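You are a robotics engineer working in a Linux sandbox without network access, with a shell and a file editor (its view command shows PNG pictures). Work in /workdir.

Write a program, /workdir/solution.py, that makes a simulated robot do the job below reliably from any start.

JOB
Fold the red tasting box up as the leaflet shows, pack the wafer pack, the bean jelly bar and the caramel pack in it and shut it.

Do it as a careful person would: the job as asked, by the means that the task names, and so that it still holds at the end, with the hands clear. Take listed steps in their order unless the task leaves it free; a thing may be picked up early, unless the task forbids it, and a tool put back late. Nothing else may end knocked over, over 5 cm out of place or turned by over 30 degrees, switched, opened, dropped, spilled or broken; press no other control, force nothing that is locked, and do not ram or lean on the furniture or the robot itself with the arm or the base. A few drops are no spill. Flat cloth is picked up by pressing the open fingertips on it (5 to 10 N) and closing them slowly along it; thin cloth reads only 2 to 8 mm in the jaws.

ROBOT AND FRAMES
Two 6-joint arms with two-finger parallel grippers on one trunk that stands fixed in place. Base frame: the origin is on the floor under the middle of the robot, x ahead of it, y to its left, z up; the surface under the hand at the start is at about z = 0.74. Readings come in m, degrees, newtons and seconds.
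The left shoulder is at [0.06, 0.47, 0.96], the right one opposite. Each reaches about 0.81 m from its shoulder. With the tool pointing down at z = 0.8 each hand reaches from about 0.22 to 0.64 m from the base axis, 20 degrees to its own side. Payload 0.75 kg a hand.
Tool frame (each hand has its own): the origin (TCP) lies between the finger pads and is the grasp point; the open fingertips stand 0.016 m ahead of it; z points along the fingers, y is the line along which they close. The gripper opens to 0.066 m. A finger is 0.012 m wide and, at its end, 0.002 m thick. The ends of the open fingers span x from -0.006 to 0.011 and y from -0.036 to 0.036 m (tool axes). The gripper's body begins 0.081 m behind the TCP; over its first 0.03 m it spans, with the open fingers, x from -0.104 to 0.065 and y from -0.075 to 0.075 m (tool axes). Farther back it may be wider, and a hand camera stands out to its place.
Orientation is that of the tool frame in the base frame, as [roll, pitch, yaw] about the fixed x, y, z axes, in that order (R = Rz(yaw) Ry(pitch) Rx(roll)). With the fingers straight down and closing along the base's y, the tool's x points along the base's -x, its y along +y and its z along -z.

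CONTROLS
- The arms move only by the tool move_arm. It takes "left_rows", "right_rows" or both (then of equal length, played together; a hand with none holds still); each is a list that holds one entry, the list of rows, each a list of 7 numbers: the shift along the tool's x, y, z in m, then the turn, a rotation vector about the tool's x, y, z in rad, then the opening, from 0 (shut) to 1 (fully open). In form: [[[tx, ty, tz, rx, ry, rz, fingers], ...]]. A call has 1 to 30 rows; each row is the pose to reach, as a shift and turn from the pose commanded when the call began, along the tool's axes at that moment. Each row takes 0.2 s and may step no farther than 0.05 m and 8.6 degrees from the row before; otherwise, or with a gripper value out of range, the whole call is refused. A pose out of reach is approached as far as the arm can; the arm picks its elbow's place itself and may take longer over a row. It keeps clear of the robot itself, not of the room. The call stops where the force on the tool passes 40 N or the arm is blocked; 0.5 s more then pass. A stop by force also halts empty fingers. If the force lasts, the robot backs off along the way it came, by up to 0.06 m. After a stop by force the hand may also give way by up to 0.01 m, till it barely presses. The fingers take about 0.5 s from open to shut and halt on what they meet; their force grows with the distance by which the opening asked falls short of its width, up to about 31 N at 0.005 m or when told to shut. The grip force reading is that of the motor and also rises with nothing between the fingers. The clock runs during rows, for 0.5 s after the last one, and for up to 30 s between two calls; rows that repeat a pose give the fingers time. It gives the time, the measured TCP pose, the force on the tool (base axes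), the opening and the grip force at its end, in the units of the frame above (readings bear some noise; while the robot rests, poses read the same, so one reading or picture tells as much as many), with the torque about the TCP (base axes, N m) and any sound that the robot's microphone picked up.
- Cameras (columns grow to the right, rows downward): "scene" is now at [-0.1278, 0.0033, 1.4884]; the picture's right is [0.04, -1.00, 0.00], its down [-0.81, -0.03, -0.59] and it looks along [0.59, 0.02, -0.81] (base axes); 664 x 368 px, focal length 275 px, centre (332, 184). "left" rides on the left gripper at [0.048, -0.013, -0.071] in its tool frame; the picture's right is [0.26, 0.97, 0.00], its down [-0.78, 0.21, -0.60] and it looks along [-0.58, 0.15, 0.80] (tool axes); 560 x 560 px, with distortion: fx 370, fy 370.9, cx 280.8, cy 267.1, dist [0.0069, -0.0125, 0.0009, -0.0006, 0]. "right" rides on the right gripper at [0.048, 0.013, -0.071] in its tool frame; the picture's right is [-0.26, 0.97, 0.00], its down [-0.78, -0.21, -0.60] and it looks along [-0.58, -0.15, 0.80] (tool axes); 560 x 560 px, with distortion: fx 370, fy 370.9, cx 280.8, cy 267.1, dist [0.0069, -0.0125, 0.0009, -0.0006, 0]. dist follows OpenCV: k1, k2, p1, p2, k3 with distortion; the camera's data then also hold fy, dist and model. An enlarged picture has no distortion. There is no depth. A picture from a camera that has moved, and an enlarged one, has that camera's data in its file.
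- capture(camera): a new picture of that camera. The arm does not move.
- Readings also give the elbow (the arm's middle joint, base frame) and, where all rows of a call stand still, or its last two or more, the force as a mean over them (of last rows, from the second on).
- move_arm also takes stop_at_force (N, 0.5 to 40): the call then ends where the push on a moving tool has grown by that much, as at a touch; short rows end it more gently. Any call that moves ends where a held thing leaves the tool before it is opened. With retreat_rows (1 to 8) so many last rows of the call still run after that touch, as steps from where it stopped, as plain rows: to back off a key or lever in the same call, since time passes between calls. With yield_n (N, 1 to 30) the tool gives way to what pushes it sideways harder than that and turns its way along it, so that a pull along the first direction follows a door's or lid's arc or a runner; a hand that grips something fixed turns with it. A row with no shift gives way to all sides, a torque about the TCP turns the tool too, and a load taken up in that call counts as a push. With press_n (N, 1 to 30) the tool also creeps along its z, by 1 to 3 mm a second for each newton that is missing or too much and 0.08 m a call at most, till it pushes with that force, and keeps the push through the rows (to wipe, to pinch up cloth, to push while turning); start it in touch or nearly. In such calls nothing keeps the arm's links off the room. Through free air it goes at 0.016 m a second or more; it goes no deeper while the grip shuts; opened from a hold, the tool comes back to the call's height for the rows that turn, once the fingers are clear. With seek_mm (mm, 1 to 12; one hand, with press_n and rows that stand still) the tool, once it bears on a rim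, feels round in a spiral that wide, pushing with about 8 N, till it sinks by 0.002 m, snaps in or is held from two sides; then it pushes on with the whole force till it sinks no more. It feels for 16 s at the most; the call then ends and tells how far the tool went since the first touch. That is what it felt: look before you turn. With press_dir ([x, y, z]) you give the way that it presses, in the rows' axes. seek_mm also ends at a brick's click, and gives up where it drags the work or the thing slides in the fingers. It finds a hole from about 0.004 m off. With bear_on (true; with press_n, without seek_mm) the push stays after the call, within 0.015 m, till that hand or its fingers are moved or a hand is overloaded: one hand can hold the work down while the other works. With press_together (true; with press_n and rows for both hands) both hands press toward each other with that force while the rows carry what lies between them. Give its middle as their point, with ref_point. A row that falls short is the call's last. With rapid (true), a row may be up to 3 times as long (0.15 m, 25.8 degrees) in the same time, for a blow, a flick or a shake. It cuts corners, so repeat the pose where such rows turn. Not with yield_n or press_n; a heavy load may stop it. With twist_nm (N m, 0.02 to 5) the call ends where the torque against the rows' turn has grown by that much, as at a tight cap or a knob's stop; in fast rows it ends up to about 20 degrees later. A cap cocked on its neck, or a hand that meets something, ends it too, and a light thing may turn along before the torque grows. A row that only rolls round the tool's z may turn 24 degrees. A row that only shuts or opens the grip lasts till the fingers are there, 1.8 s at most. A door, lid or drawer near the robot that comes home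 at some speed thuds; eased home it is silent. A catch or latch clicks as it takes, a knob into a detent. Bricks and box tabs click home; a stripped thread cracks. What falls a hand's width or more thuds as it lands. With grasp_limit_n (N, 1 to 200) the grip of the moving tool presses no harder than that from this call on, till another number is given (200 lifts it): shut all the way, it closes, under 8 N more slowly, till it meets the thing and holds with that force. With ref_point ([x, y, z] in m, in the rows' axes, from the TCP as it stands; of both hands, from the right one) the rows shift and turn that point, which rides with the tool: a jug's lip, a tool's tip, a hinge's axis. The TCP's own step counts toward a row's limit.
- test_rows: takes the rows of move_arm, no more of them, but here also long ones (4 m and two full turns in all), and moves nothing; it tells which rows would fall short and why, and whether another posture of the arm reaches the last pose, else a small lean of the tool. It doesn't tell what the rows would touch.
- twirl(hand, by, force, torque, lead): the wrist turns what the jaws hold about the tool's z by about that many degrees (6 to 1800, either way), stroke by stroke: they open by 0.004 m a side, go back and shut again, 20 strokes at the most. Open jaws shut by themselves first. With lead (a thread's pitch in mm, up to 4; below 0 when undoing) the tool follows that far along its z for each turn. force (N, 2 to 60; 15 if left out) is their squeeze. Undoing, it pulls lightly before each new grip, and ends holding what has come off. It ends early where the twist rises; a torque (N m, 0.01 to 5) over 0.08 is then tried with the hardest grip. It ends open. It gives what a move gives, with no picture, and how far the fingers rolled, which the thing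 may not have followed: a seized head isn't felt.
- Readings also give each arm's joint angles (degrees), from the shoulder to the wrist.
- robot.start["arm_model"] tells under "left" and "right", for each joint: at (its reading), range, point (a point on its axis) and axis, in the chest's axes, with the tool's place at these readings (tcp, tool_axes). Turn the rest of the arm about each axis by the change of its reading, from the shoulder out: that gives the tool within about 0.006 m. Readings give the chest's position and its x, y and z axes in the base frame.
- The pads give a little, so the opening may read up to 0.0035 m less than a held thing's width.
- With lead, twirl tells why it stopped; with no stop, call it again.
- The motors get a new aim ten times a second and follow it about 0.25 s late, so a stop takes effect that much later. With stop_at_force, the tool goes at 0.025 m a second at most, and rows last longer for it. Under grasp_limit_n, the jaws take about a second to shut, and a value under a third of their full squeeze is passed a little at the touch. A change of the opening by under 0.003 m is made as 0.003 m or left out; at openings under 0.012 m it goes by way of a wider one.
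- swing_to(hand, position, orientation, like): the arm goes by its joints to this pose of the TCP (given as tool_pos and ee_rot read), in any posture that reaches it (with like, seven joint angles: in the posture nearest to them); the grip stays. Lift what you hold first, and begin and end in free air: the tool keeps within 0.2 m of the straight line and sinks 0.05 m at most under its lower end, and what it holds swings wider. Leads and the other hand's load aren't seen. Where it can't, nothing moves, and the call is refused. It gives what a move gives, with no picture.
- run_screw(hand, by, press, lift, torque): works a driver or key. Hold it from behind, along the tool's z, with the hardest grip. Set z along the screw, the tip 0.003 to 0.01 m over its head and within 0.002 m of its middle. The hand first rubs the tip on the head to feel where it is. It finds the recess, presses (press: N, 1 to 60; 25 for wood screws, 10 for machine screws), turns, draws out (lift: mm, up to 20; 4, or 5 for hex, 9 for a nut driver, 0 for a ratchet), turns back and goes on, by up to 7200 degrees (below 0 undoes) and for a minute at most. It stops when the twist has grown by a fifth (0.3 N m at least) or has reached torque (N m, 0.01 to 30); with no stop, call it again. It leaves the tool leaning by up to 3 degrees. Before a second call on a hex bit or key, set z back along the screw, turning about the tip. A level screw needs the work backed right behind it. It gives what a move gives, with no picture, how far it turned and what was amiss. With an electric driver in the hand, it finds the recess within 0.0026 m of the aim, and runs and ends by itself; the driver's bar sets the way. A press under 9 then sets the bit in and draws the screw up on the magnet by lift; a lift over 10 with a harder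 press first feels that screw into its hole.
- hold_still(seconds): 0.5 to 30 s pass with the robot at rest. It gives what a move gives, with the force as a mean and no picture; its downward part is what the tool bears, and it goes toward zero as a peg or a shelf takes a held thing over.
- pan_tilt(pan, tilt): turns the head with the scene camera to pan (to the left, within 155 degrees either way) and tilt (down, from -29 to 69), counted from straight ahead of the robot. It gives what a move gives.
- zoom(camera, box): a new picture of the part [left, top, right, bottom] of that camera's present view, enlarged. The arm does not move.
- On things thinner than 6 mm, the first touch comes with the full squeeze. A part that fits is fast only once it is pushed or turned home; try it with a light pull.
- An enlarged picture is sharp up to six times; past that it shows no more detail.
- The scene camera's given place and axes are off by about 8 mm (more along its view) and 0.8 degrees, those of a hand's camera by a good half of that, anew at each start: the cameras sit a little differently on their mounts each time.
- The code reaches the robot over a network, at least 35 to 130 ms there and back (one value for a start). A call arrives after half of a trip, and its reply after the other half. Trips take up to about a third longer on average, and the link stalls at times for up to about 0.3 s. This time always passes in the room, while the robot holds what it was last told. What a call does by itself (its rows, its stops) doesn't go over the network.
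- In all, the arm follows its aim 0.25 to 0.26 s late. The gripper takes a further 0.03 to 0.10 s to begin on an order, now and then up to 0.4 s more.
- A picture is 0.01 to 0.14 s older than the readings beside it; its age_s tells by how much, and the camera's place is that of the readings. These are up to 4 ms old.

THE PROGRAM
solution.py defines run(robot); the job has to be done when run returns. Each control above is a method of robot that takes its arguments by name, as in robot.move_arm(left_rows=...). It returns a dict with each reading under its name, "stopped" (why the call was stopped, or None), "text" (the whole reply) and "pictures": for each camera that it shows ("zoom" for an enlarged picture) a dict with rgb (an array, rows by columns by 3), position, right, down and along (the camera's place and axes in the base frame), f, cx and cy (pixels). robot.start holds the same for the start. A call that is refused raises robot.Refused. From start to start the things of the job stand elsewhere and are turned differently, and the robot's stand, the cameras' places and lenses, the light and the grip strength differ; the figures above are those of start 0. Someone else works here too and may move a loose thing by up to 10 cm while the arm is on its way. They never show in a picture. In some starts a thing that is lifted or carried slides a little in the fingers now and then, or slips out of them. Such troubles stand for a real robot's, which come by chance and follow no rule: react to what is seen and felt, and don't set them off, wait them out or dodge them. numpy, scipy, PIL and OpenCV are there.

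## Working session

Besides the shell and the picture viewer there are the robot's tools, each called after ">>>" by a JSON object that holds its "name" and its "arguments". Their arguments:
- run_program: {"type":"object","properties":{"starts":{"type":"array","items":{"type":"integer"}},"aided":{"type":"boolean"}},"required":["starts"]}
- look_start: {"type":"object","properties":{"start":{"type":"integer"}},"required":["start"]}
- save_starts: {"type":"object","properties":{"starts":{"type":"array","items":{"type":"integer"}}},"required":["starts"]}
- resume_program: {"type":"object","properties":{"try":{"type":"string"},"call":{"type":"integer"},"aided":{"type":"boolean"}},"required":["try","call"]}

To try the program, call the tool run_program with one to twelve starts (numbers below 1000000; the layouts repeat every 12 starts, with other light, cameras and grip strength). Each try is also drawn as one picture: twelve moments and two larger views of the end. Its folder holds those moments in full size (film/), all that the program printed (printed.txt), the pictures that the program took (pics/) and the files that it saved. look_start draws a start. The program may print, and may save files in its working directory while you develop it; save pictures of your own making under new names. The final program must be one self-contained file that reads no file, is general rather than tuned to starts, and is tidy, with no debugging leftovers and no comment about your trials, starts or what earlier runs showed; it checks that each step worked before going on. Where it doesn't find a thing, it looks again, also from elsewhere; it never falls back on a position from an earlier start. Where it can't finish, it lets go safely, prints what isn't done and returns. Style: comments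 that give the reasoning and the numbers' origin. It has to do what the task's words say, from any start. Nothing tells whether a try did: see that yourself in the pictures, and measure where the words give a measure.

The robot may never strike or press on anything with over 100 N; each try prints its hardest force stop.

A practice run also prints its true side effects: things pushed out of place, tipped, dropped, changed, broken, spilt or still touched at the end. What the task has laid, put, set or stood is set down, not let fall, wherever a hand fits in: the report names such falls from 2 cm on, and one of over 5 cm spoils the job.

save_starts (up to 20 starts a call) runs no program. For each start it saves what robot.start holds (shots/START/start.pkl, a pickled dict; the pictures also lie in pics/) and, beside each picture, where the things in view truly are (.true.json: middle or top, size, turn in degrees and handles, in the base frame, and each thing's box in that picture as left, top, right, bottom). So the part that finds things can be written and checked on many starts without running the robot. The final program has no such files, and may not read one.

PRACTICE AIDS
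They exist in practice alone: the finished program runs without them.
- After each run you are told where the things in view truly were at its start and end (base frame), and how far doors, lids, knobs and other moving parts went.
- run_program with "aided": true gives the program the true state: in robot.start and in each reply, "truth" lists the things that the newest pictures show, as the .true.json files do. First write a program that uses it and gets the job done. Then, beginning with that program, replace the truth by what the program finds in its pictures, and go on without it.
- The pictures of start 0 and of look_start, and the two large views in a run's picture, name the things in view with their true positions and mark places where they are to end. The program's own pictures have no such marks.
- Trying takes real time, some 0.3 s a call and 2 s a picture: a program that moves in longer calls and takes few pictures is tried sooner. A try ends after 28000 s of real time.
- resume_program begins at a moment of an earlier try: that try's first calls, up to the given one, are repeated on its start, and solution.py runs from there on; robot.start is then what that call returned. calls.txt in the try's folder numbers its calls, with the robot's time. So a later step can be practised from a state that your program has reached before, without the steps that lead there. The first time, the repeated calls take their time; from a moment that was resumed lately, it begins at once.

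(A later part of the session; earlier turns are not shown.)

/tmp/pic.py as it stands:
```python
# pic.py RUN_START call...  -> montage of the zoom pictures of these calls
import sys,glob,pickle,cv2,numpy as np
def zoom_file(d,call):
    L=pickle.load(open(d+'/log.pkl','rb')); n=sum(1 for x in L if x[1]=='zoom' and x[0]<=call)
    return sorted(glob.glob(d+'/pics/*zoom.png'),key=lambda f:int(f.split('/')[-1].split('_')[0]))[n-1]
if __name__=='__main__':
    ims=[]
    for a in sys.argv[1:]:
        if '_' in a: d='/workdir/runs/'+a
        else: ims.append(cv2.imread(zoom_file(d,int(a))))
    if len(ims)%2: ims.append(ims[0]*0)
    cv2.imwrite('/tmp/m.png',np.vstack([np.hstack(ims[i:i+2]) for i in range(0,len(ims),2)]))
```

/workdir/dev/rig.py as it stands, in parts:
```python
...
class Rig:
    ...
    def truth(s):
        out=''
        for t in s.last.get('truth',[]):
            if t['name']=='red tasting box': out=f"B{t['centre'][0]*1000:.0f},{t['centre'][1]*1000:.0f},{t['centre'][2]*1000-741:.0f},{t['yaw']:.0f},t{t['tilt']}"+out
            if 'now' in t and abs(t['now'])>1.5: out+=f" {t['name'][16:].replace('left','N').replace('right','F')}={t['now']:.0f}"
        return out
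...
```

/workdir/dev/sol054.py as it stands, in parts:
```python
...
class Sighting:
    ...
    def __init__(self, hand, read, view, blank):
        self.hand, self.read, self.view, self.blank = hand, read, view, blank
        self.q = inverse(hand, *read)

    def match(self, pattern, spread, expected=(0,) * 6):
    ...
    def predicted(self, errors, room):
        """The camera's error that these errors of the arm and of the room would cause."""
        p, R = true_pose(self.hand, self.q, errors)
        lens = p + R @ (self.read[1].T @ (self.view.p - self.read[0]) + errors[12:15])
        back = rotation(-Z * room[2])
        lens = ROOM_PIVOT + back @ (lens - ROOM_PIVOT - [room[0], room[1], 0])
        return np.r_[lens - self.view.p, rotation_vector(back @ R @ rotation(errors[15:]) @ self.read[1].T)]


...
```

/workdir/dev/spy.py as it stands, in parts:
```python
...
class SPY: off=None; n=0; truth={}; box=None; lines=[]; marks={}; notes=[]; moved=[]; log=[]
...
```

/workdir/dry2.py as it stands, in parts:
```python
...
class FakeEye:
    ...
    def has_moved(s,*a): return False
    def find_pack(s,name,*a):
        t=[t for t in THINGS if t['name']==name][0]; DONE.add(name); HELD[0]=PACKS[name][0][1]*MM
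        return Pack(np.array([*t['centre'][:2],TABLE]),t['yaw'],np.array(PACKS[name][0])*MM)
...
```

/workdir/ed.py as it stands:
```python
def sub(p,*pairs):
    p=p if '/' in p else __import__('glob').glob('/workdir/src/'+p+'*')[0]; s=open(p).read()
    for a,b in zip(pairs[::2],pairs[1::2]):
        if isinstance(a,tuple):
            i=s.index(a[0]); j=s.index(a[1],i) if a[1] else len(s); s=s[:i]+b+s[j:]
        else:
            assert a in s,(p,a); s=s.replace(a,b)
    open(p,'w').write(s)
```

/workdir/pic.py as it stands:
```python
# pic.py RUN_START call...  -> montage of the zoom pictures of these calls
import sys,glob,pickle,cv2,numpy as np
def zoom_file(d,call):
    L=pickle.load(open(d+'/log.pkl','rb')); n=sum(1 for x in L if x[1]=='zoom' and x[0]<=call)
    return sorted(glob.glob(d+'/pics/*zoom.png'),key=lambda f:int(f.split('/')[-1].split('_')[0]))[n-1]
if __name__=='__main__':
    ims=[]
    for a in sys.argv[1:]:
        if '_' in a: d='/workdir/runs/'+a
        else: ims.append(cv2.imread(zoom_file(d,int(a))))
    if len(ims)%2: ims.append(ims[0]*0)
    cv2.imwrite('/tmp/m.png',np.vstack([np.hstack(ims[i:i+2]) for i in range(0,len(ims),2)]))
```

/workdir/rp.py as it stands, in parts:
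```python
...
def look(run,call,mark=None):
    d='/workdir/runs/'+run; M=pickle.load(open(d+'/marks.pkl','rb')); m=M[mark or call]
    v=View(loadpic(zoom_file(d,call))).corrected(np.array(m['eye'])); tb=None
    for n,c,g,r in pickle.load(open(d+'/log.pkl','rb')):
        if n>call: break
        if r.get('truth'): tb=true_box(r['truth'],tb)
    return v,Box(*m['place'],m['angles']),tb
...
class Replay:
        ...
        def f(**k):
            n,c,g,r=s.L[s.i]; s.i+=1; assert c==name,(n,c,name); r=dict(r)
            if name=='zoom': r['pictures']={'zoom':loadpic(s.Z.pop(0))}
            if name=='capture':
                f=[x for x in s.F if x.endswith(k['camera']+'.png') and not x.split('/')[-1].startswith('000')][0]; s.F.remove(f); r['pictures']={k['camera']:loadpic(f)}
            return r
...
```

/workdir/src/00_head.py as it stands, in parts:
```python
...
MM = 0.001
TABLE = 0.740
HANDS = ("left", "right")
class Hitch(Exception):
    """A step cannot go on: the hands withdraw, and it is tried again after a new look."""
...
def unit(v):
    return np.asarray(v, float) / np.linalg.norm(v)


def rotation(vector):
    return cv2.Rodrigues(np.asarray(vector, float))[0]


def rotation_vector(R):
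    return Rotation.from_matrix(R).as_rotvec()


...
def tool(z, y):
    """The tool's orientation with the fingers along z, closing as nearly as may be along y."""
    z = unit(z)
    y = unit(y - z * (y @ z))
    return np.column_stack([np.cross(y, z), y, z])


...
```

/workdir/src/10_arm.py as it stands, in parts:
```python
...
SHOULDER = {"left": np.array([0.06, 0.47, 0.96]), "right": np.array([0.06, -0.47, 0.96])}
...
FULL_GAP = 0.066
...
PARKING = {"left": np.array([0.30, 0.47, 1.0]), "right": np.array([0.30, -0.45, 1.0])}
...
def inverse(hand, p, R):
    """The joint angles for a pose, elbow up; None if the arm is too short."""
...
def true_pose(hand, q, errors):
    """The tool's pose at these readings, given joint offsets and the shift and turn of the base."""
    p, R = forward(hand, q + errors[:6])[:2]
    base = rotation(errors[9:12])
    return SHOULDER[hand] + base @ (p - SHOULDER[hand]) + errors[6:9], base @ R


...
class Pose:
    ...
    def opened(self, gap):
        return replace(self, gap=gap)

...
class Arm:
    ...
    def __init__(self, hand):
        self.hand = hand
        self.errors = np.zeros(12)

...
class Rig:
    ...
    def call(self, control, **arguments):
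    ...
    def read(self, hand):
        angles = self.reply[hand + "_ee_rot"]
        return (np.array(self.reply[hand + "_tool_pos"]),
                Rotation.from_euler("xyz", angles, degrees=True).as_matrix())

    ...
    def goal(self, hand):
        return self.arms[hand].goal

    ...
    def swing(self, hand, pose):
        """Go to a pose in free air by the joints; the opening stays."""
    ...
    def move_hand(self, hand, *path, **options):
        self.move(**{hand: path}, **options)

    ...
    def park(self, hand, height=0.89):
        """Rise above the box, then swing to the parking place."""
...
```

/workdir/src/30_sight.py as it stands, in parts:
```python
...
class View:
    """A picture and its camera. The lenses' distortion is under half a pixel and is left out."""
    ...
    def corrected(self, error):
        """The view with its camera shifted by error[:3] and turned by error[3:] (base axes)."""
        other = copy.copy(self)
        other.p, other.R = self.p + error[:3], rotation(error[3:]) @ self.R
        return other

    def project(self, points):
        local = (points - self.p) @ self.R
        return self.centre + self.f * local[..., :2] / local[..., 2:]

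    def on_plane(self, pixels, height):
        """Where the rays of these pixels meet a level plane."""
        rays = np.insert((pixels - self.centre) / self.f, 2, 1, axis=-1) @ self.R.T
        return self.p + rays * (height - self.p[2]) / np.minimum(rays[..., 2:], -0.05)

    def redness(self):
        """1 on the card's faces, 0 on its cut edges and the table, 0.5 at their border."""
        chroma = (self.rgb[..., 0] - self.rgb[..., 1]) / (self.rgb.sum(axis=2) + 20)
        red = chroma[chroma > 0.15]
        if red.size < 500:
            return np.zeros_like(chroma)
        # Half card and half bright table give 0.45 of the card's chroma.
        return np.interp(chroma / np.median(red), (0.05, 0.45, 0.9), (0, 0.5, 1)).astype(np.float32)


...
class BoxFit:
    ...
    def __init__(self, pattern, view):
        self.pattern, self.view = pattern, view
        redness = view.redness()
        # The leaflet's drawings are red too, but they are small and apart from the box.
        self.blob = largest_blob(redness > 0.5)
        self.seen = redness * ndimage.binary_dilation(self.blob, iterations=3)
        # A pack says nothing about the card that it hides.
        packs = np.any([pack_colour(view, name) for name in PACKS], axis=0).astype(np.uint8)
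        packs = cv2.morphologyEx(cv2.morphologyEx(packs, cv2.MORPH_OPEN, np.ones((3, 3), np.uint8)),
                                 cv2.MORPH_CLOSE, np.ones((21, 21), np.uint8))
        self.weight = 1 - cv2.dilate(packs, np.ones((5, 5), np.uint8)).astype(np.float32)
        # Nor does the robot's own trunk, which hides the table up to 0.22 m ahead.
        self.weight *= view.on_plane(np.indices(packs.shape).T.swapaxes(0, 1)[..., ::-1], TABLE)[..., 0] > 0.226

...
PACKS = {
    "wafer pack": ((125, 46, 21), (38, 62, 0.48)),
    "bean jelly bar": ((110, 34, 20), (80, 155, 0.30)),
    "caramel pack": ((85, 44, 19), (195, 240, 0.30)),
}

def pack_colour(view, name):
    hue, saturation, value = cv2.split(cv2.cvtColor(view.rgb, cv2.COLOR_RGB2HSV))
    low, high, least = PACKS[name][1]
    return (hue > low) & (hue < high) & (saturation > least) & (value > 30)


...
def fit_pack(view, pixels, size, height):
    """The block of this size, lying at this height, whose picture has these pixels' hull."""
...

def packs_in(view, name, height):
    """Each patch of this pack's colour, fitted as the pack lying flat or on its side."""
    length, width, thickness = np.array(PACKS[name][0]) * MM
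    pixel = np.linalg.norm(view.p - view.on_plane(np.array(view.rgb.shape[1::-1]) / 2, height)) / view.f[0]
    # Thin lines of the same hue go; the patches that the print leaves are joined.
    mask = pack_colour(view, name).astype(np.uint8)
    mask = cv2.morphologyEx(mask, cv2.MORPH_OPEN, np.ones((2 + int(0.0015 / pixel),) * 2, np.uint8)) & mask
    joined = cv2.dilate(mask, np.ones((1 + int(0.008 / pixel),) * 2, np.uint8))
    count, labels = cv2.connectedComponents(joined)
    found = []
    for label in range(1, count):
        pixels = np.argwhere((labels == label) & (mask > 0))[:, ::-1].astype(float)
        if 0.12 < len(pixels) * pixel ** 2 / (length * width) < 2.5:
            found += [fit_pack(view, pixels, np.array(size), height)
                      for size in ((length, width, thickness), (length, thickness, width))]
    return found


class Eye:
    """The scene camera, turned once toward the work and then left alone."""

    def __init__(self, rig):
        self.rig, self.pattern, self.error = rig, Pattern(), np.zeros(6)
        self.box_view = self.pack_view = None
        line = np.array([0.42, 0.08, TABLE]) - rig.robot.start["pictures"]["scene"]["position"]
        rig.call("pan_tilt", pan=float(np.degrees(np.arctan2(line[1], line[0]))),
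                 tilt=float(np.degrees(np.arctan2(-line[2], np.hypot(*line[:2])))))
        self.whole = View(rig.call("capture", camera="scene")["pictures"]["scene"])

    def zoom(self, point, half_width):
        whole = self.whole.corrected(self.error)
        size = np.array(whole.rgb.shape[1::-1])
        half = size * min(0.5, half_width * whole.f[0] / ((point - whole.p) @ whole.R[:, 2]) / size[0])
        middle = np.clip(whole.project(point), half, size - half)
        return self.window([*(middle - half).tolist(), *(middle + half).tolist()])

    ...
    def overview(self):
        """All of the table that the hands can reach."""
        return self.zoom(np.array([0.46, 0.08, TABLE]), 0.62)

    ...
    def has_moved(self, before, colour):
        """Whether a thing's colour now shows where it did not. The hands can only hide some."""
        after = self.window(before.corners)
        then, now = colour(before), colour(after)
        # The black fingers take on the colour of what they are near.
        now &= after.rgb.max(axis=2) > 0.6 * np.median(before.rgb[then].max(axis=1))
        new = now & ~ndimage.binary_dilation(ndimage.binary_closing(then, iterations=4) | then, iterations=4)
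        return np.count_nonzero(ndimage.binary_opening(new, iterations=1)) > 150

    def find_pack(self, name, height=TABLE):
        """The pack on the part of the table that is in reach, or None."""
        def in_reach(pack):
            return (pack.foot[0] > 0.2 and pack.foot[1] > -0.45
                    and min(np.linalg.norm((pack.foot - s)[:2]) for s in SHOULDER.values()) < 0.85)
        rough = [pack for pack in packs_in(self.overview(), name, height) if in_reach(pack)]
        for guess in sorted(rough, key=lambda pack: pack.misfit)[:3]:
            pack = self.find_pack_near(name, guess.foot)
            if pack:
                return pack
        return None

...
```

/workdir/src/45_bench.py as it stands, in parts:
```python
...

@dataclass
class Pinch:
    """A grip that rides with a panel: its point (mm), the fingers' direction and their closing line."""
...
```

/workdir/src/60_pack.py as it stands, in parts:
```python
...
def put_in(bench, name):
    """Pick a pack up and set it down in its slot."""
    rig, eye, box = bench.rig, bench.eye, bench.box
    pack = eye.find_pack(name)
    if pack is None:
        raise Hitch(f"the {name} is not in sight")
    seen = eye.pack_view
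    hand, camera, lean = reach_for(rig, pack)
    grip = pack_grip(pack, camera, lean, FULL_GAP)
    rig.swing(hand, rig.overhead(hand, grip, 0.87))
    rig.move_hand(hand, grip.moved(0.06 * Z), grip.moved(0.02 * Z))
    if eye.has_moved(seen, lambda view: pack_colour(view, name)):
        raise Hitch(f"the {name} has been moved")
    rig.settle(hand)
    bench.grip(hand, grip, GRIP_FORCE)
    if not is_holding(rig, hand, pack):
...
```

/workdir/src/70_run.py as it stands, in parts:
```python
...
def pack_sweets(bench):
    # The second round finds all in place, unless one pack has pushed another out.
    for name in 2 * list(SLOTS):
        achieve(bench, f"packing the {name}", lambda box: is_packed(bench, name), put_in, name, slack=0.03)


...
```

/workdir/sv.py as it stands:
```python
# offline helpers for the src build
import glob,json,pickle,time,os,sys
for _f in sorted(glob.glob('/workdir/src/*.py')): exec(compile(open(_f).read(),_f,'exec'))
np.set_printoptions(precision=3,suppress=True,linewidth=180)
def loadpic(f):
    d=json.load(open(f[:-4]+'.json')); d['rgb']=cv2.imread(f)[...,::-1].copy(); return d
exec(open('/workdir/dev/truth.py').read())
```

View /tmp/m.png

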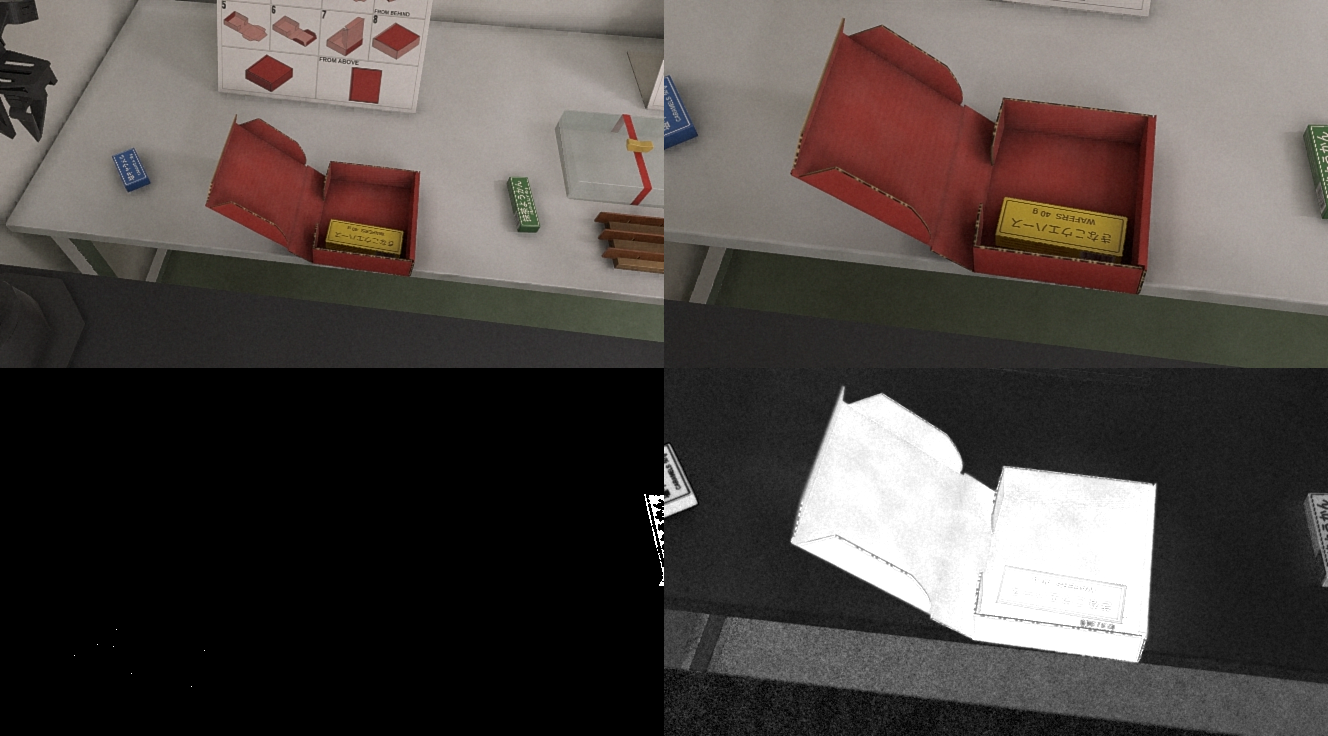

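```bash
cd /workdir && cat > packs_eval.py <<'E'
# evaluates pack finding on the logged overview / close pictures
exec(open('/workdir/rp.py').read())
def cases(pat):
    for d in sorted(glob.glob('/workdir/runs/'+pat)):
        run=d.split('/')[-1]; lines=open(d+'/log.txt').read().split('\n'); L=pickle.load(open(d+'/log.pkl','rb')); M=pickle.load(open(d+'/marks.pkl','rb'))
        for i,l in enumerate(lines):
            if l.startswith('== put_in'):
                name=l.split("'")[1]; c=int(lines[i+1].split()[0]); mark=max(k for k in M if k<c); t=None
                for n,_,_,r in L:
                    if n>c: break
                    for x in r.get('truth') or []:
                        if x['name']==name: t=x
                yield run,name,c,mark,t
if __name__=='__main__':
    for run,name,c,mark,t in cases('0[56][90]_*'):
        v,b,tb=look(run,c,mark); m=pack_colour(v,name).astype(np.uint8); px=v.project(np.array(t['centre'])).astype(int)
        pixel=np.linalg.norm(v.p-t['centre'])/v.f[0]; l,w,h=np.array(PACKS[name][0])*MM
        roi=(slice(max(0,px[1]-45),px[1]+45),slice(max(0,px[0]-45),px[0]+45)); o=cv2.morphologyEx(m,cv2.MORPH_OPEN,np.ones((2,2),np.uint8))&m
        P=[p for p in packs_in(v,name,TABLE) if np.linalg.norm(p.foot[:2]-t['centre'][:2])<0.04]
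        print(run[-8:],name[:4],'%.2f %.2f'%(m[roi].sum()*pixel**2/l/w,o[roi].sum()*pixel**2/l/w),min([round(p.misfit,1) for p in P],default=None),end=' | ' if name[:2]!='ca' else '\n')
E
python3 packs_eval.py
```

```text
Traceback (most recent call last):
  File "/workdir/packs_eval.py", line 15, in <module>
    for run,name,c,mark,t in cases('0[56][90]_*'):
                             ~~~~~^^^^^^^^^^^^^^^
  File "/workdir/packs_eval.py", line 5, in cases
    run=d.split('/')[-1]; lines=open(d+'/log.txt').read().split('\n'); L=pickle.load(open(d+'/log.pkl','rb')); M=pickle.load(open(d+'/marks.pkl','rb'))
                                ~~~~^^^^^^^^^^^^^^
FileNotFoundError: [Errno 2] No such file or directory: '/workdir/runs/050_start5/log.txt'
```

```bash
cd /workdir && sed -i "s/cases('0\[56\]\[90\]_\*')/(*cases('059_*'),*cases('060_*'))/" packs_eval.py && python3 packs_eval.py
```

```text
9_start0 wafe 1.01 0.95 1.1 | 9_start0 bean 0.61 0.39 1.5 | 9_start0 cara 0.91 0.73 1.9
9_start1 wafe 0.96 0.91 1.0 | 9_start1 bean 0.68 0.49 1.3 | 9_start1 cara 0.55 0.41 1.6
9_start3 wafe 0.97 0.89 0.8 | 9_start3 bean 0.69 0.42 1.3 | 9_start3 cara 0.89 0.68 1.3
9_start5 wafe 1.07 1.04 1.0 | 9_start5 bean 0.52 0.35 1.6 | 9_start5 cara 0.79 0.57 1.7
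start102 wafe 1.12 1.08 0.9 | start102 wafe 1.08 1.04 0.9 | start102 bean 0.52 0.34 1.3 | start102 cara 0.69 0.54 1.4
start103 wafe 0.89 0.85 0.8 | start103 bean 0.42 0.24 None | start103 bean 0.42 0.24 None | start103 bean 0.43 0.25 None | start103 bean 0.43 0.24 None | start103 bean 0.42 0.24 None | start104 wafe 1.07 1.03 0.8 | start104 bean 0.47 0.27 5.7 | start104 cara 0.65 0.50 0.8
start105 wafe 1.02 0.92 0.6 | start105 bean 0.71 0.49 0.9 | start105 cara 0.84 0.61 1.4
start106 wafe 0.96 0.90 1.0 | start106 bean 0.60 0.40 1.2 | start106 cara 0.67 0.52 1.6
start107 wafe 0.97 0.91 1.0 | start107 bean 0.59 0.40 1.0 | start107 cara 0.78 0.60 1.5
start108 wafe 1.03 0.97 0.9 | start108 bean 0.57 0.33 2.4 | start108 cara 0.87 0.70 1.7
start109 wafe 0.94 0.88 1.0 | start109 bean 0.37 0.24 None | start109 cara 0.69 0.57 1.2
start110 wafe 0.98 0.93 0.9 | start110 bean 0.61 0.39 1.3 | start110 cara 0.92 0.70 1.5
start112 wafe 0.96 0.88 0.8 | start112 bean 0.76 0.51 1.1 | start112 cara 0.80 0.59 1.4
```

```bash
cd /workdir && ls shots | wc -l && python3 - <<'E'
from ed import sub
sub('30',('def packs_in','class Eye'),'''def patches(view, name):
    """The pixels of each patch of this pack's colour that is over the table and about its size."""
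    length, width, _ = np.array(PACKS[name][0]) * MM
    pixel = np.linalg.norm(view.p - view.on_plane(view.centre, TABLE)) / view.f[0]
    # Thin lines of the same hue go; the strips that the print leaves are joined.
    mask = (pack_colour(view, name) & (view.table()[..., 0] > TABLE_EDGE)).astype(np.uint8)
    mask &= cv2.morphologyEx(mask, cv2.MORPH_OPEN, np.ones((2 + int(0.0015 / pixel),) * 2, np.uint8))
    count, labels = cv2.connectedComponents(cv2.dilate(mask, np.ones((1 + int(0.016 / pixel),) * 2, np.uint8)))
    found = [np.argwhere((labels == label) & (mask > 0))[:, ::-1].astype(float) for label in range(1, count)]
    return [pixels for pixels in found if 0.05 < len(pixels) * pixel ** 2 / (length * width) < 3]


def is_in_reach(point):
    """Beyond 0.45 m to the right lie the parts of another gift set."""
    return point[1] > -0.45 and min(np.linalg.norm((point - s)[:2]) for s in SHOULDER.values()) < 0.85


def pack_in(view, name, height=TABLE):
    """The pack, lying flat or on its side, that fits one of the patches in reach; or None."""
    length, width, thickness = np.array(PACKS[name][0]) * MM
    packs = [fit_pack(view, pixels, np.array(size), height) for pixels in patches(view, name)
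             for size in ((length, width, thickness), (length, thickness, width))]
    return min((pack for pack in packs if pack.misfit < 3.5 and is_in_reach(pack.foot)),
               key=lambda pack: pack.misfit, default=None)


''',
('    def find_pack(self',None),'''    def from_hand(self, hand):
        view, read = View(self.rig.call("capture", camera=hand)["pictures"][hand]), self.rig.read(hand)
        lens, turn = true_camera(hand, read, view, self.rig.arms[hand].errors)
        return view.corrected(np.r_[lens - view.p, rotation_vector(turn)])

    def find_pack(self, name):
        """Look at each patch of the pack's colour enlarged, then at all the table, then from the hands."""
        view = self.overview()
        spots = [view.on_plane(pixels.mean(axis=0), TABLE) for pixels in patches(view, name)]
        tiles = [np.array([x, y, TABLE]) for y in np.arange(-0.35, 0.7, 0.2) for x in (0.35, 0.52, 0.7)]
        for spot in [*filter(is_in_reach, spots), *tiles]:
            pack = pack_in(self.zoom(spot, 0.2), name)
            if pack:
                return pack
        # The hands' cameras see behind the raised lid.
        for hand in HANDS:
            for inward in (0.1, 0.2):
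                place = PARKING[hand] + inward * unit(X - np.sign(PARKING[hand][1]) * Y)
                self.rig.swing(hand, Pose(place, tool(-Z, Y), FULL_GAP))
                pack = pack_in(self.from_hand(hand), name)
                self.rig.park(hand)
                if pack:
                    return pack
        raise Hitch(f"the {name} is not in sight")


''',
'''    def redness(self):''','''    def table(self):
        """For every pixel, the point of the table's plane that it shows."""
        return self.on_plane(np.moveaxis(np.indices(self.rgb.shape[:2])[::-1], 0, 2), TABLE)

    def redness(self):''',
'''view.on_plane(np.indices(packs.shape).T.swapaxes(0, 1)[..., ::-1], TABLE)[..., 0] > 0.226''','''view.table()[..., 0] > 0.226''',
'''        self.box_view = self.pack_view = None''','''        self.box_view = None''',
'''        now &= after.rgb.max(axis=2) > 0.6 * np.median(before.rgb[then].max(axis=1))
''','''        if then.any():
            now &= after.rgb.max(axis=2) > 0.6 * np.median(before.rgb[then].max(axis=1))
''',
'''def pack_colour(''','''TABLE_EDGE = 0.24   # nearer than this the camera sees the green floor


def pack_colour(''',
'''0.30)),
}


TABLE_EDGE''','''0.30)),
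}
TABLE_EDGE''')
sub('10','''@dataclass
class Pose:''','''def true_camera(hand, read, view, errors):
    """Where a hand's camera truly is, and how it is turned against the axes that are given."""
    p, R = true_pose(hand, inverse(hand, *read), errors)
    return p + R @ (read[1].T @ (view.p - read[0]) + errors[12:15]), R @ rotation(errors[15:]) @ read[1].T


@dataclass
class Pose:''','self.errors = np.zeros(12)','self.errors = np.zeros(18)')
sub('40','''        p, R = true_pose(self.hand, self.q, errors)
        lens = p + R @ (self.read[1].T @ (self.view.p - self.read[0]) + errors[12:15])
''','''        lens, turn = true_camera(self.hand, self.read, self.view, errors)
''','rotation_vector(back @ R @ rotation(errors[15:]) @ self.read[1].T)','rotation_vector(back @ turn)',
'''        self.q = inverse(hand, *read)
''','')
sub('60','''    if pack is None:
        raise Hitch(f"the {name} is not in sight")
    seen = eye.pack_view
''','''    seen = eye.zoom(pack.foot, 0.2)
''')
s=open('packs_eval.py').read()
s=s[:s.index("        v,b,tb=look")]+'''        v,b,tb=look(run,c,mark); S=[v.on_plane(p.mean(0),TABLE) for p in patches(v,name)]; S=[s for s in S if is_in_reach(s)]
        v2=look(run,c+1,mark)[0]; p=pack_in(v2,name); off=b.p-tb.p
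        print(run[-3:],name[:2],[round(np.linalg.norm((s-t['centre'])[:2])*1000) for s in S],p and (round(float(p.misfit),1),((p.foot-off-t['centre'])[:2]*1000).round().astype(int).tolist(),round((p.yaw-t['yaw']+90)%180-90)),end=' | ' if name[:2]!='ca' else '\\n')
'''
open('packs_eval.py','w').write(s)
E
sed -i 's/    def find_pack(s,name,\*a):/    def zoom(s,*a): return None\n    def find_pack(s,name,*a):/' dry2.py; ./mk2; python3 packs_eval.py; python3 dry2.py 7 | tail -3
```

```text
12
1874 lines
rt0 wa [7] (0.4, [-3, -2], 0) | rt0 be [9] (1.6, [2, -1], 0) | rt0 ca [6] (0.8, [4, -2], -1)
rt1 wa [14] (0.3, [3, 1], 1) | rt1 be [7] (1.0, [0, -1], -1) | rt1 ca [11] (1.1, [-4, 2], 1)
rt3 wa [12] (0.5, [1, 0], 0) | rt3 be [3] (1.1, [-3, 0], 1) | rt3 ca [8] (1.1, [-1, 1], 0)
rt5 wa [19] (0.3, [3, 0], 0) | rt5 be [4] (1.1, [-2, 0], 0) | rt5 ca [10] (1.3, [-5, -2], 1)
102 wa [12] (0.3, [-1, -2], -1) | 102 wa [13] (0.3, [0, -2], -1) | 102 be [4] (1.1, [-4, -1], 0) | 102 ca [5] (0.4, [0, -1], 0)
103 wa [15] (0.5, [2, 1], 0) | 103 be [9] None | 103 be [9] (2.7, [-4, 10], -4) | 103 be [8] None | 103 be [9] None | 103 be [9] (2.6, [-4, 11], -4) | 104 wa [7] (0.3, [-1, 0], 0) | 104 be [12] (1.1, [-1, 0], 1) | 104 ca [7] (0.8, [0, 1], -1)
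105 wa [10] (0.3, [1, -1], 0) | 105 be [8] (0.9, [0, 0], 1) | 105 ca [7] (1.4, [-2, -2], 0)
106 wa [4] (0.4, [-1, 0], 0) | 106 be [6] (1.0, [-4, 0], 0) | 106 ca [4] (0.5, [2, 1], 0)
107 wa [12] (0.4, [-2, -2], 0) | 107 be [10] (1.0, [-5, -1], -1) | 107 ca [12] (0.4, [2, -1], -1)
108 wa [7] (0.5, [-3, -1], 0) | 108 be [10] (1.8, [2, -1], 0) | 108 ca [6] (0.8, [4, -2], -1)
109 wa [16] (0.4, [3, 1], 1) | 109 be [51, 36] (1.3, [-1, 0], 1) | 109 ca [11] (0.5, [-3, 2], 0)
110 wa [8] (0.6, [0, -2], -1) | 110 be [6] (1.0, [-3, 0], 0) | 110 ca [5] (0.4, [2, -1], 0)
112 wa [6] (0.4, [1, 0], 0) | 112 be [5] (1.0, [0, 0], 1) | 112 ca [11] (1.3, [-4, 2], 0)
put_in caramel pack {'lean l': 5} 
The box is folded, packed and shut.
calls 336 rows 1694
```

```bash
cd /workdir && python3 - <<'E'
from ed import sub
sub('30','''    return [pixels for pixels in found if 0.05 < len(pixels) * pixel ** 2 / (length * width) < 3]
''','''    return [pixels for pixels in found if 0.05 < len(pixels) * pixel ** 2 / (length * width) < 3]
''',
'''    packs = [fit_pack(view, pixels, np.array(size), height) for pixels in patches(view, name)
             for size in ((length, width, thickness), (length, thickness, width))]
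    return min((pack for pack in packs if pack.misfit < 3.5 and''','''    whole = [pixels for pixels in patches(view, name)
             if pixels.min() > 3 and np.all(pixels.max(axis=0) < np.array(view.rgb.shape[1::-1]) - 4)]
    packs = [fit_pack(view, pixels, np.array(size), height) for pixels in whole
             for size in ((length, width, thickness), (length, thickness, width))]
    return min((pack for pack in packs if pack.misfit < 2.6 and''',
'''for y in np.arange(-0.35, 0.7, 0.2) for x in (0.35, 0.52, 0.7)]''','''for y in np.arange(-0.35, 0.7, 0.25) for x in np.arange(0.32, 0.8, 0.12)]''',
("        # The hands' cameras see behind","        raise Hitch(f\"the {name} is not in sight"),'''        # The hands' cameras see behind the raised lid and the walls.
        for x, y in ((0.33, 0.45), (0.42, 0.3), (0.33, -0.28), (0.3, 0)):
            hand = "left" if y > 0.1 else "right"
            self.rig.swing(hand, Pose(np.array([x, y, 1.0]), tool(-Z, Y), FULL_GAP))
            self.rig.move_hand(hand, self.rig.goal(hand).opened(FULL_GAP))
            pack = pack_in(self.from_hand(hand), name)
            self.rig.park(hand)
            if pack:
                return pack
''')
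open('dev/x6.py','w').write('''
def _x(bench):
    rig,eye=bench.rig,bench.eye; out=[]
    if abs(bench.box.place[2])<6:
      for x, y in ((0.33, 0.45), (0.42, 0.3), (0.33, -0.28), (0.3, 0)):
        hand = "left" if y > 0.1 else "right"
        rig.swing(hand, Pose(np.array([x, y, 1.0]), tool(-Z, Y), FULL_GAP)); rig.move_hand(hand, rig.goal(hand).opened(FULL_GAP))
        v=eye.from_hand(hand); rig.park(hand)
        for n in PACKS:
            p=pack_in(v,n)
            if p: t=SPY.truth[n]; out.append(f"{y}{n[:2]} {p.misfit:.1f} {((p.foot-t['centre'])[:2]-SPY.off[:2]).round(3)*1000}")
      print(*out)
    pack_sweets(bench)
STAGES={'x':_x}
''')
E
./mk2 x6.py
```

```text
1890 lines
```

>>> {"name": "run_program", "arguments": {"starts": [201,202,203,204,205,206,207,208,209,210,211,212], "aided": true}}

```text
start 201: the program ran to its end; ended at 236 s after 187 calls; force stops 0; side effects: none; picture: runs/061_start201/film.png
truly, at the start (base frame, m): red tasting box middle [0.445, -0.009, 0.741], turned -15.0 degrees; wafer pack middle [0.523, -0.274, 0.75], turned 7.0 degrees; red tasting box inside top [0.445, -0.007, 0.743], turned -15.0 degrees; bean jelly bar middle [0.37, -0.279, 0.75], turned -1.0 degrees; caramel pack middle [0.372, 0.453, 0.749], turned -5.0 degrees; red tasting box inner wall middle [0.402, -0.165, 0.741], turned to 0.0 degrees (shut 90.0, open 0.0); red tasting box wall top middle [0.409, -0.138, 0.741], turned to -0.0 degrees (shut 90.0, open 0.0); red tasting box front wall middle [0.416, -0.111, 0.741], turned to -0.0 degrees (shut 90.0, open 0.0); red tasting box left front ear middle [0.304, -0.082, 0.741], turned to -0.0 degrees (shut 90.0, open 0.0); red tasting box right front ear middle [0.528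, -0.143, 0.741], turned to -0.0 degrees (shut 90.0, open 0.0); red tasting box left back ear middle [0.361, 0.124, 0.741], turned to 0.0 degrees (shut 90.0, open 0.0); red tasting box left side middle [0.333, 0.022, 0.741], turned to 0.0 degrees (shut 90.0, open 0.0); red tasting box right side middle [0.557, -0.04, 0.741], turned to 0.0 degrees (shut 90.0, open 0.0); red tasting box left lid wing middle [0.398, 0.222, 0.741], turned to 0.0 degrees (shut 90.0, open 0.0); red tasting box back wall middle [0.473, 0.094, 0.741], turned to -0.0 degrees (shut 90.0, open 0.0); red tasting box lid middle [0.5, 0.191, 0.741], turned to 0.0 degrees (shut 90.0, open 0.0)
truly, at the end (base frame, m): red tasting box middle [0.385, 0.015, 0.741], turned -4.0 degrees; wafer pack middle [0.337, 0.015, 0.753], turned 86.0 degrees; red tasting box inside top [0.385, 0.017, 0.743], turned -4.0 degrees; bean jelly bar middle [0.379, 0.023, 0.753], turned 87.0 degrees; caramel pack middle [0.428, 0.014, 0.752], turned -94.0 degrees; short divider middle [0.307, -0.47, 0.762], turned -90.0 degrees; short divider middle [0.343, -0.47, 0.762], turned -90.0 degrees; short divider middle [0.379, -0.47, 0.762], turned -90.0 degrees; short divider stand middle [0.343, -0.47, 0.748], turned -90.0 degrees; clear cover middle [0.52, -0.47, 0.775], turned -90.0 degrees; red tasting box lid flap middle [0.404, 0.318, 0.742], turned to 0.2 degrees (shut 90.0, open 0.0); red tasting box left lid wing middle [0.293, 0.232, 0.742], turned to 0.1 degrees (shut 90.0, open 0.0); red tasting box lid middle [0.398, 0.222, 0.742], turned to -0.0 degrees (shut 90.0, open 0.0); long divider middle [0.317, -0.76, 0.762], turned -90.0 degrees; long divider middle [0.353, -0.76, 0.762], turned -90.0 degrees;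 long divider stand middle [0.335, -0.76, 0.748], turned -90.0 degrees
truly, parts that move: red tasting box inner wall turns from 90 (shut) to 0 (open) degrees: 0 at the start, 0 to 0.1 on the way, 0.1 at the end; red tasting box wall top turns from 90 (shut) to 0 (open) degrees: -0 at the start, -0.1 to -0 on the way, -0.1 at the end; red tasting box front wall turns from 90 (shut) to 0 (open) degrees: -0 at the start, -0 to 0.1 on the way, 0.1 at the end; red tasting box left front ear turns from 90 (shut) to 0 (open) degrees: -0 at the start, -0 to -0 on the way, 0 at the end; red tasting box right front ear turns from 90 (shut) to 0 (open) degrees: -0 at the start, -0 to -0 on the way, 0 at the end; red tasting box left back ear turns from 90 (shut) to 0 (open) degrees: 0 at the start, 0 to 0 on the way, 0 at the end; red tasting box left side turns from 90 (shut) to 0 (open) degrees: 0 at the start, 0 to 0.1 on the way, 0.1 at the end; red tasting box right side turns from 90 (shut) to 0 (open) degrees: 0 at the start, 0 to 0 on the way, 0 at the end
put_in: the wafer pack has slipped out; looking again
The box is folded, packed and shut.
extra: {'put_in': 4}

start 202: the program ran to its end; ended at 220 s after 172 calls; force stops 0; side effects: none; picture: runs/061_start202/film.png
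truly, at the start (base frame, m): red tasting box middle [0.43, 0.036, 0.741], turned 25.0 degrees; wafer pack middle [0.533, -0.28, 0.75], turned -17.0 degrees; red tasting box inside top [0.429, 0.037, 0.743], turned 25.0 degrees; bean jelly bar middle [0.342, -0.262, 0.75], turned -19.0 degrees; caramel pack middle [0.52, 0.376, 0.749], turned 20.0 degrees; red tasting box lid middle [0.341, 0.223, 0.741], turned to -0.0 degrees (shut 90.0, open 0.0); red tasting box back wall middle [0.384, 0.132, 0.741], turned to -0.0 degrees (shut 90.0, open 0.0); red tasting box right lid wing middle [0.436, 0.271, 0.741], turned to 0.0 degrees (shut 90.0, open 0.0); red tasting box right back ear middle [0.489, 0.181, 0.741], turned to 0.0 degrees (shut 90.0, open 0.0); red tasting box left lid wing middle [0.244, 0.18, 0.741], turned to 0.0 degrees (shut 90.0, open 0.0); red tasting box lid flap middle [0.3, 0.31, 0.741], turned to 0.0 degrees (shut 90.0, open 0.0); red tasting box left back ear middle [0.28, 0.081, 0.741], turned to 0.0 degrees (shut 90.0, open 0.0); red tasting box left front ear middle [0.371, -0.111, 0.741], turned to -0.0 degrees (shut 90.0, open 0.0); red tasting box right side middle [0.535, 0.085, 0.741], turned to 0.0 degrees (shut 90.0, open 0.0); red tasting box left side middle [0.325, -0.014, 0.741], turned to 0.0 degrees (shut 90.0, open 0.0); red tasting box front wall middle [0.475, -0.061, 0.741], turned to -0.0 degrees (shut 90.0, open 0.0)
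truly, at the end (base frame, m): red tasting box middle [0.395, 0.016, 0.741], turned 4.0 degrees; wafer pack middle [0.34, 0.018, 0.753], turned 91.0 degrees; red tasting box inside top [0.395, 0.018, 0.743], turned 4.0 degrees; bean jelly bar middle [0.387, 0.023, 0.753], turned 94.0 degrees; caramel pack middle [0.437, 0.024, 0.752], turned -86.0 degrees; short divider middle [0.307, -0.47, 0.762], turned -90.0 degrees; short divider middle [0.343, -0.47, 0.762], turned -90.0 degrees; short divider middle [0.379, -0.47, 0.762], turned -90.0 degrees; short divider stand middle [0.343, -0.47, 0.748], turned -90.0 degrees; red tasting box lid flap middle [0.375, 0.319, 0.742], turned to 0.2 degrees (shut 90.0, open 0.0); clear cover middle [0.52, -0.47, 0.775], turned -90.0 degrees; red tasting box left lid wing middle [0.276, 0.22, 0.742], turned to 0.5 degrees (shut 90.0, open 0.0); red tasting box lid middle [0.382, 0.223, 0.742], turned to -0.0 degrees (shut 90.0, open 0.0); long divider middle [0.317, -0.76, 0.762], turned -90.0 degrees; long divider middle [0.353, -0.76, 0.762], turned -90.0 degrees; red tasting box right lid wing middle [0.487, 0.233, 0.742], turned to 0.2 degrees (shut 90.0, open 0.0)
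truly, parts that move: red tasting box lid turns from 90 (shut) to 0 (open) degrees: -0 at the start, -0 to -0 on the way, -0 at the end; red tasting box back wall turns from 90 (shut) to 0 (open) degrees: -0 at the start, -0 to -0 on the way, 0 at the end; red tasting box right lid wing turns from 90 (shut) to 0 (open) degrees: 0 at the start, 0 to 0.2 on the way, 0.2 at the end; red tasting box right back ear turns from 90 (shut) to 0 (open) degrees: 0 at the start, 0 to 0.1 on the way, 0.1 at the end; red tasting box left lid wing turns from 90 (shut) to 0 (open) degrees: 0 at the start, 0 to 0.5 on the way, 0.5 at the end; red tasting box lid flap turns from 90 (shut) to 0 (open) degrees: 0 at the start, 0 to 0.2 on the way, 0.2 at the end; red tasting box left back ear turns from 90 (shut) to 0 (open) degrees: 0 at the start, 0 to 0 on the way, 0 at the end; red tasting box left front ear turns from 90 (shut) to 0 (open) degrees: -0 at the start, -0 to -0 on the way, 0 at the end
The box is folded, packed and shut.
extra: {}

start 203: the program ran to its end; ended at 216 s after 179 calls; force stops 0; side effects: none; picture: runs/061_start203/film.png
truly, at the start (base frame, m): red tasting box middle [0.374, 0.034, 0.741], turned 0.0 degrees; wafer pack middle [0.477, -0.251, 0.75], turned -28.0 degrees; red tasting box inside top [0.374, 0.035, 0.743], turned 0.0 degrees; bean jelly bar middle [0.335, -0.228, 0.75], turned -2.0 degrees; caramel pack middle [0.374, 0.477, 0.749], turned 28.0 degrees; red tasting box left front ear middle [0.258, -0.073, 0.741], turned to -0.0 degrees (shut 90.0, open 0.0); red tasting box left back ear middle [0.259, 0.14, 0.741], turned to 0.0 degrees (shut 90.0, open 0.0); red tasting box back wall middle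 [0.375, 0.14, 0.741], turned to -0.0 degrees (shut 90.0, open 0.0); red tasting box left lid wing middle [0.27, 0.245, 0.741], turned to 0.0 degrees (shut 90.0, open 0.0); red tasting box front wall middle [0.374, -0.073, 0.741], turned to -0.0 degrees (shut 90.0, open 0.0); red tasting box wall top middle [0.373, -0.101, 0.741], turned to -0.0 degrees (shut 90.0, open 0.0); red tasting box lid middle [0.376, 0.241, 0.741], turned to 0.0 degrees (shut 90.0, open 0.0); red tasting box inner wall middle [0.373, -0.128, 0.741], turned to 0.0 degrees (shut 90.0, open 0.0); red tasting box left side middle [0.258, 0.034, 0.741], turned to 0.0 degrees (shut 90.0, open 0.0); red tasting box right back ear middle [0.491, 0.138, 0.741], turned to 0.0 degrees (shut 90.0, open 0.0); red tasting box lid flap middle [0.377, 0.337, 0.741], turned to 0.0 degrees (shut 90.0, open 0.0)
truly, at the end (base frame, m): red tasting box middle [0.373, 0.034, 0.741], turned -1.0 degrees; wafer pack middle [0.32, 0.035, 0.753], turned 89.0 degrees; red tasting box inside top [0.373, 0.035, 0.743], turned -1.0 degrees; bean jelly bar middle [0.367, 0.044, 0.753], turned 90.0 degrees; caramel pack middle [0.416, 0.033, 0.752], turned -90.0 degrees; short divider middle [0.307, -0.47, 0.762], turned -90.0 degrees; short divider middle [0.343, -0.47, 0.762], turned -90.0 degrees; short divider middle [0.379, -0.47, 0.762], turned -90.0 degrees; short divider stand middle [0.343, -0.47, 0.748], turned -90.0 degrees; red tasting box lid flap middle [0.376, 0.337, 0.741], turned to -0.0 degrees (shut 90.0, open 0.0); clear cover middle [0.52, -0.47, 0.775], turned -90.0 degrees; red tasting box left lid wing middle [0.269, 0.245, 0.742], turned to 0.0 degrees (shut 90.0, open 0.0); red tasting box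 lid middle [0.375, 0.241, 0.742], turned to -0.0 degrees (shut 90.0, open 0.0); long divider middle [0.317, -0.76, 0.762], turned -90.0 degrees; long divider middle [0.353, -0.76, 0.762], turned -90.0 degrees; red tasting box right lid wing middle [0.481, 0.243, 0.742], turned to 0.0 degrees (shut 90.0, open 0.0)
truly, parts that move: red tasting box left front ear turns from 90 (shut) to 0 (open) degrees: -0 at the start, -0 to -0 on the way, 0 at the end; red tasting box left back ear turns from 90 (shut) to 0 (open) degrees: 0 at the start, 0 to 0 on the way, 0 at the end; red tasting box back wall turns from 90 (shut) to 0 (open) degrees: -0 at the start, -0 to -0 on the way, 0 at the end; red tasting box left lid wing turns from 90 (shut) to 0 (open) degrees: 0 at the start, 0 to 0 on the way, 0 at the end; red tasting box front wall turns from 90 (shut) to 0 (open) degrees: -0 at the start, -0 to -0 on the way, 0 at the end; red tasting box wall top turns from 90 (shut) to 0 (open) degrees: -0 at the start, -0 to -0 on the way, -0 at the end; red tasting box lid turns from 90 (shut) to 0 (open) degrees: 0 at the start, 0 to 0 on the way, -0 at the end; red tasting box inner wall turns from 90 (shut) to 0 (open) degrees: 0 at the start, 0 to 0 on the way, -0 at the end
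0.45ca 0.6 [ 2. -2.] 0.3ca 1.6 [ 1. -1.] -0.28wa 0.4 [-0. -0.] 0be 1.7 [-2. -1.]
put_in: the wafer pack has been moved; looking again
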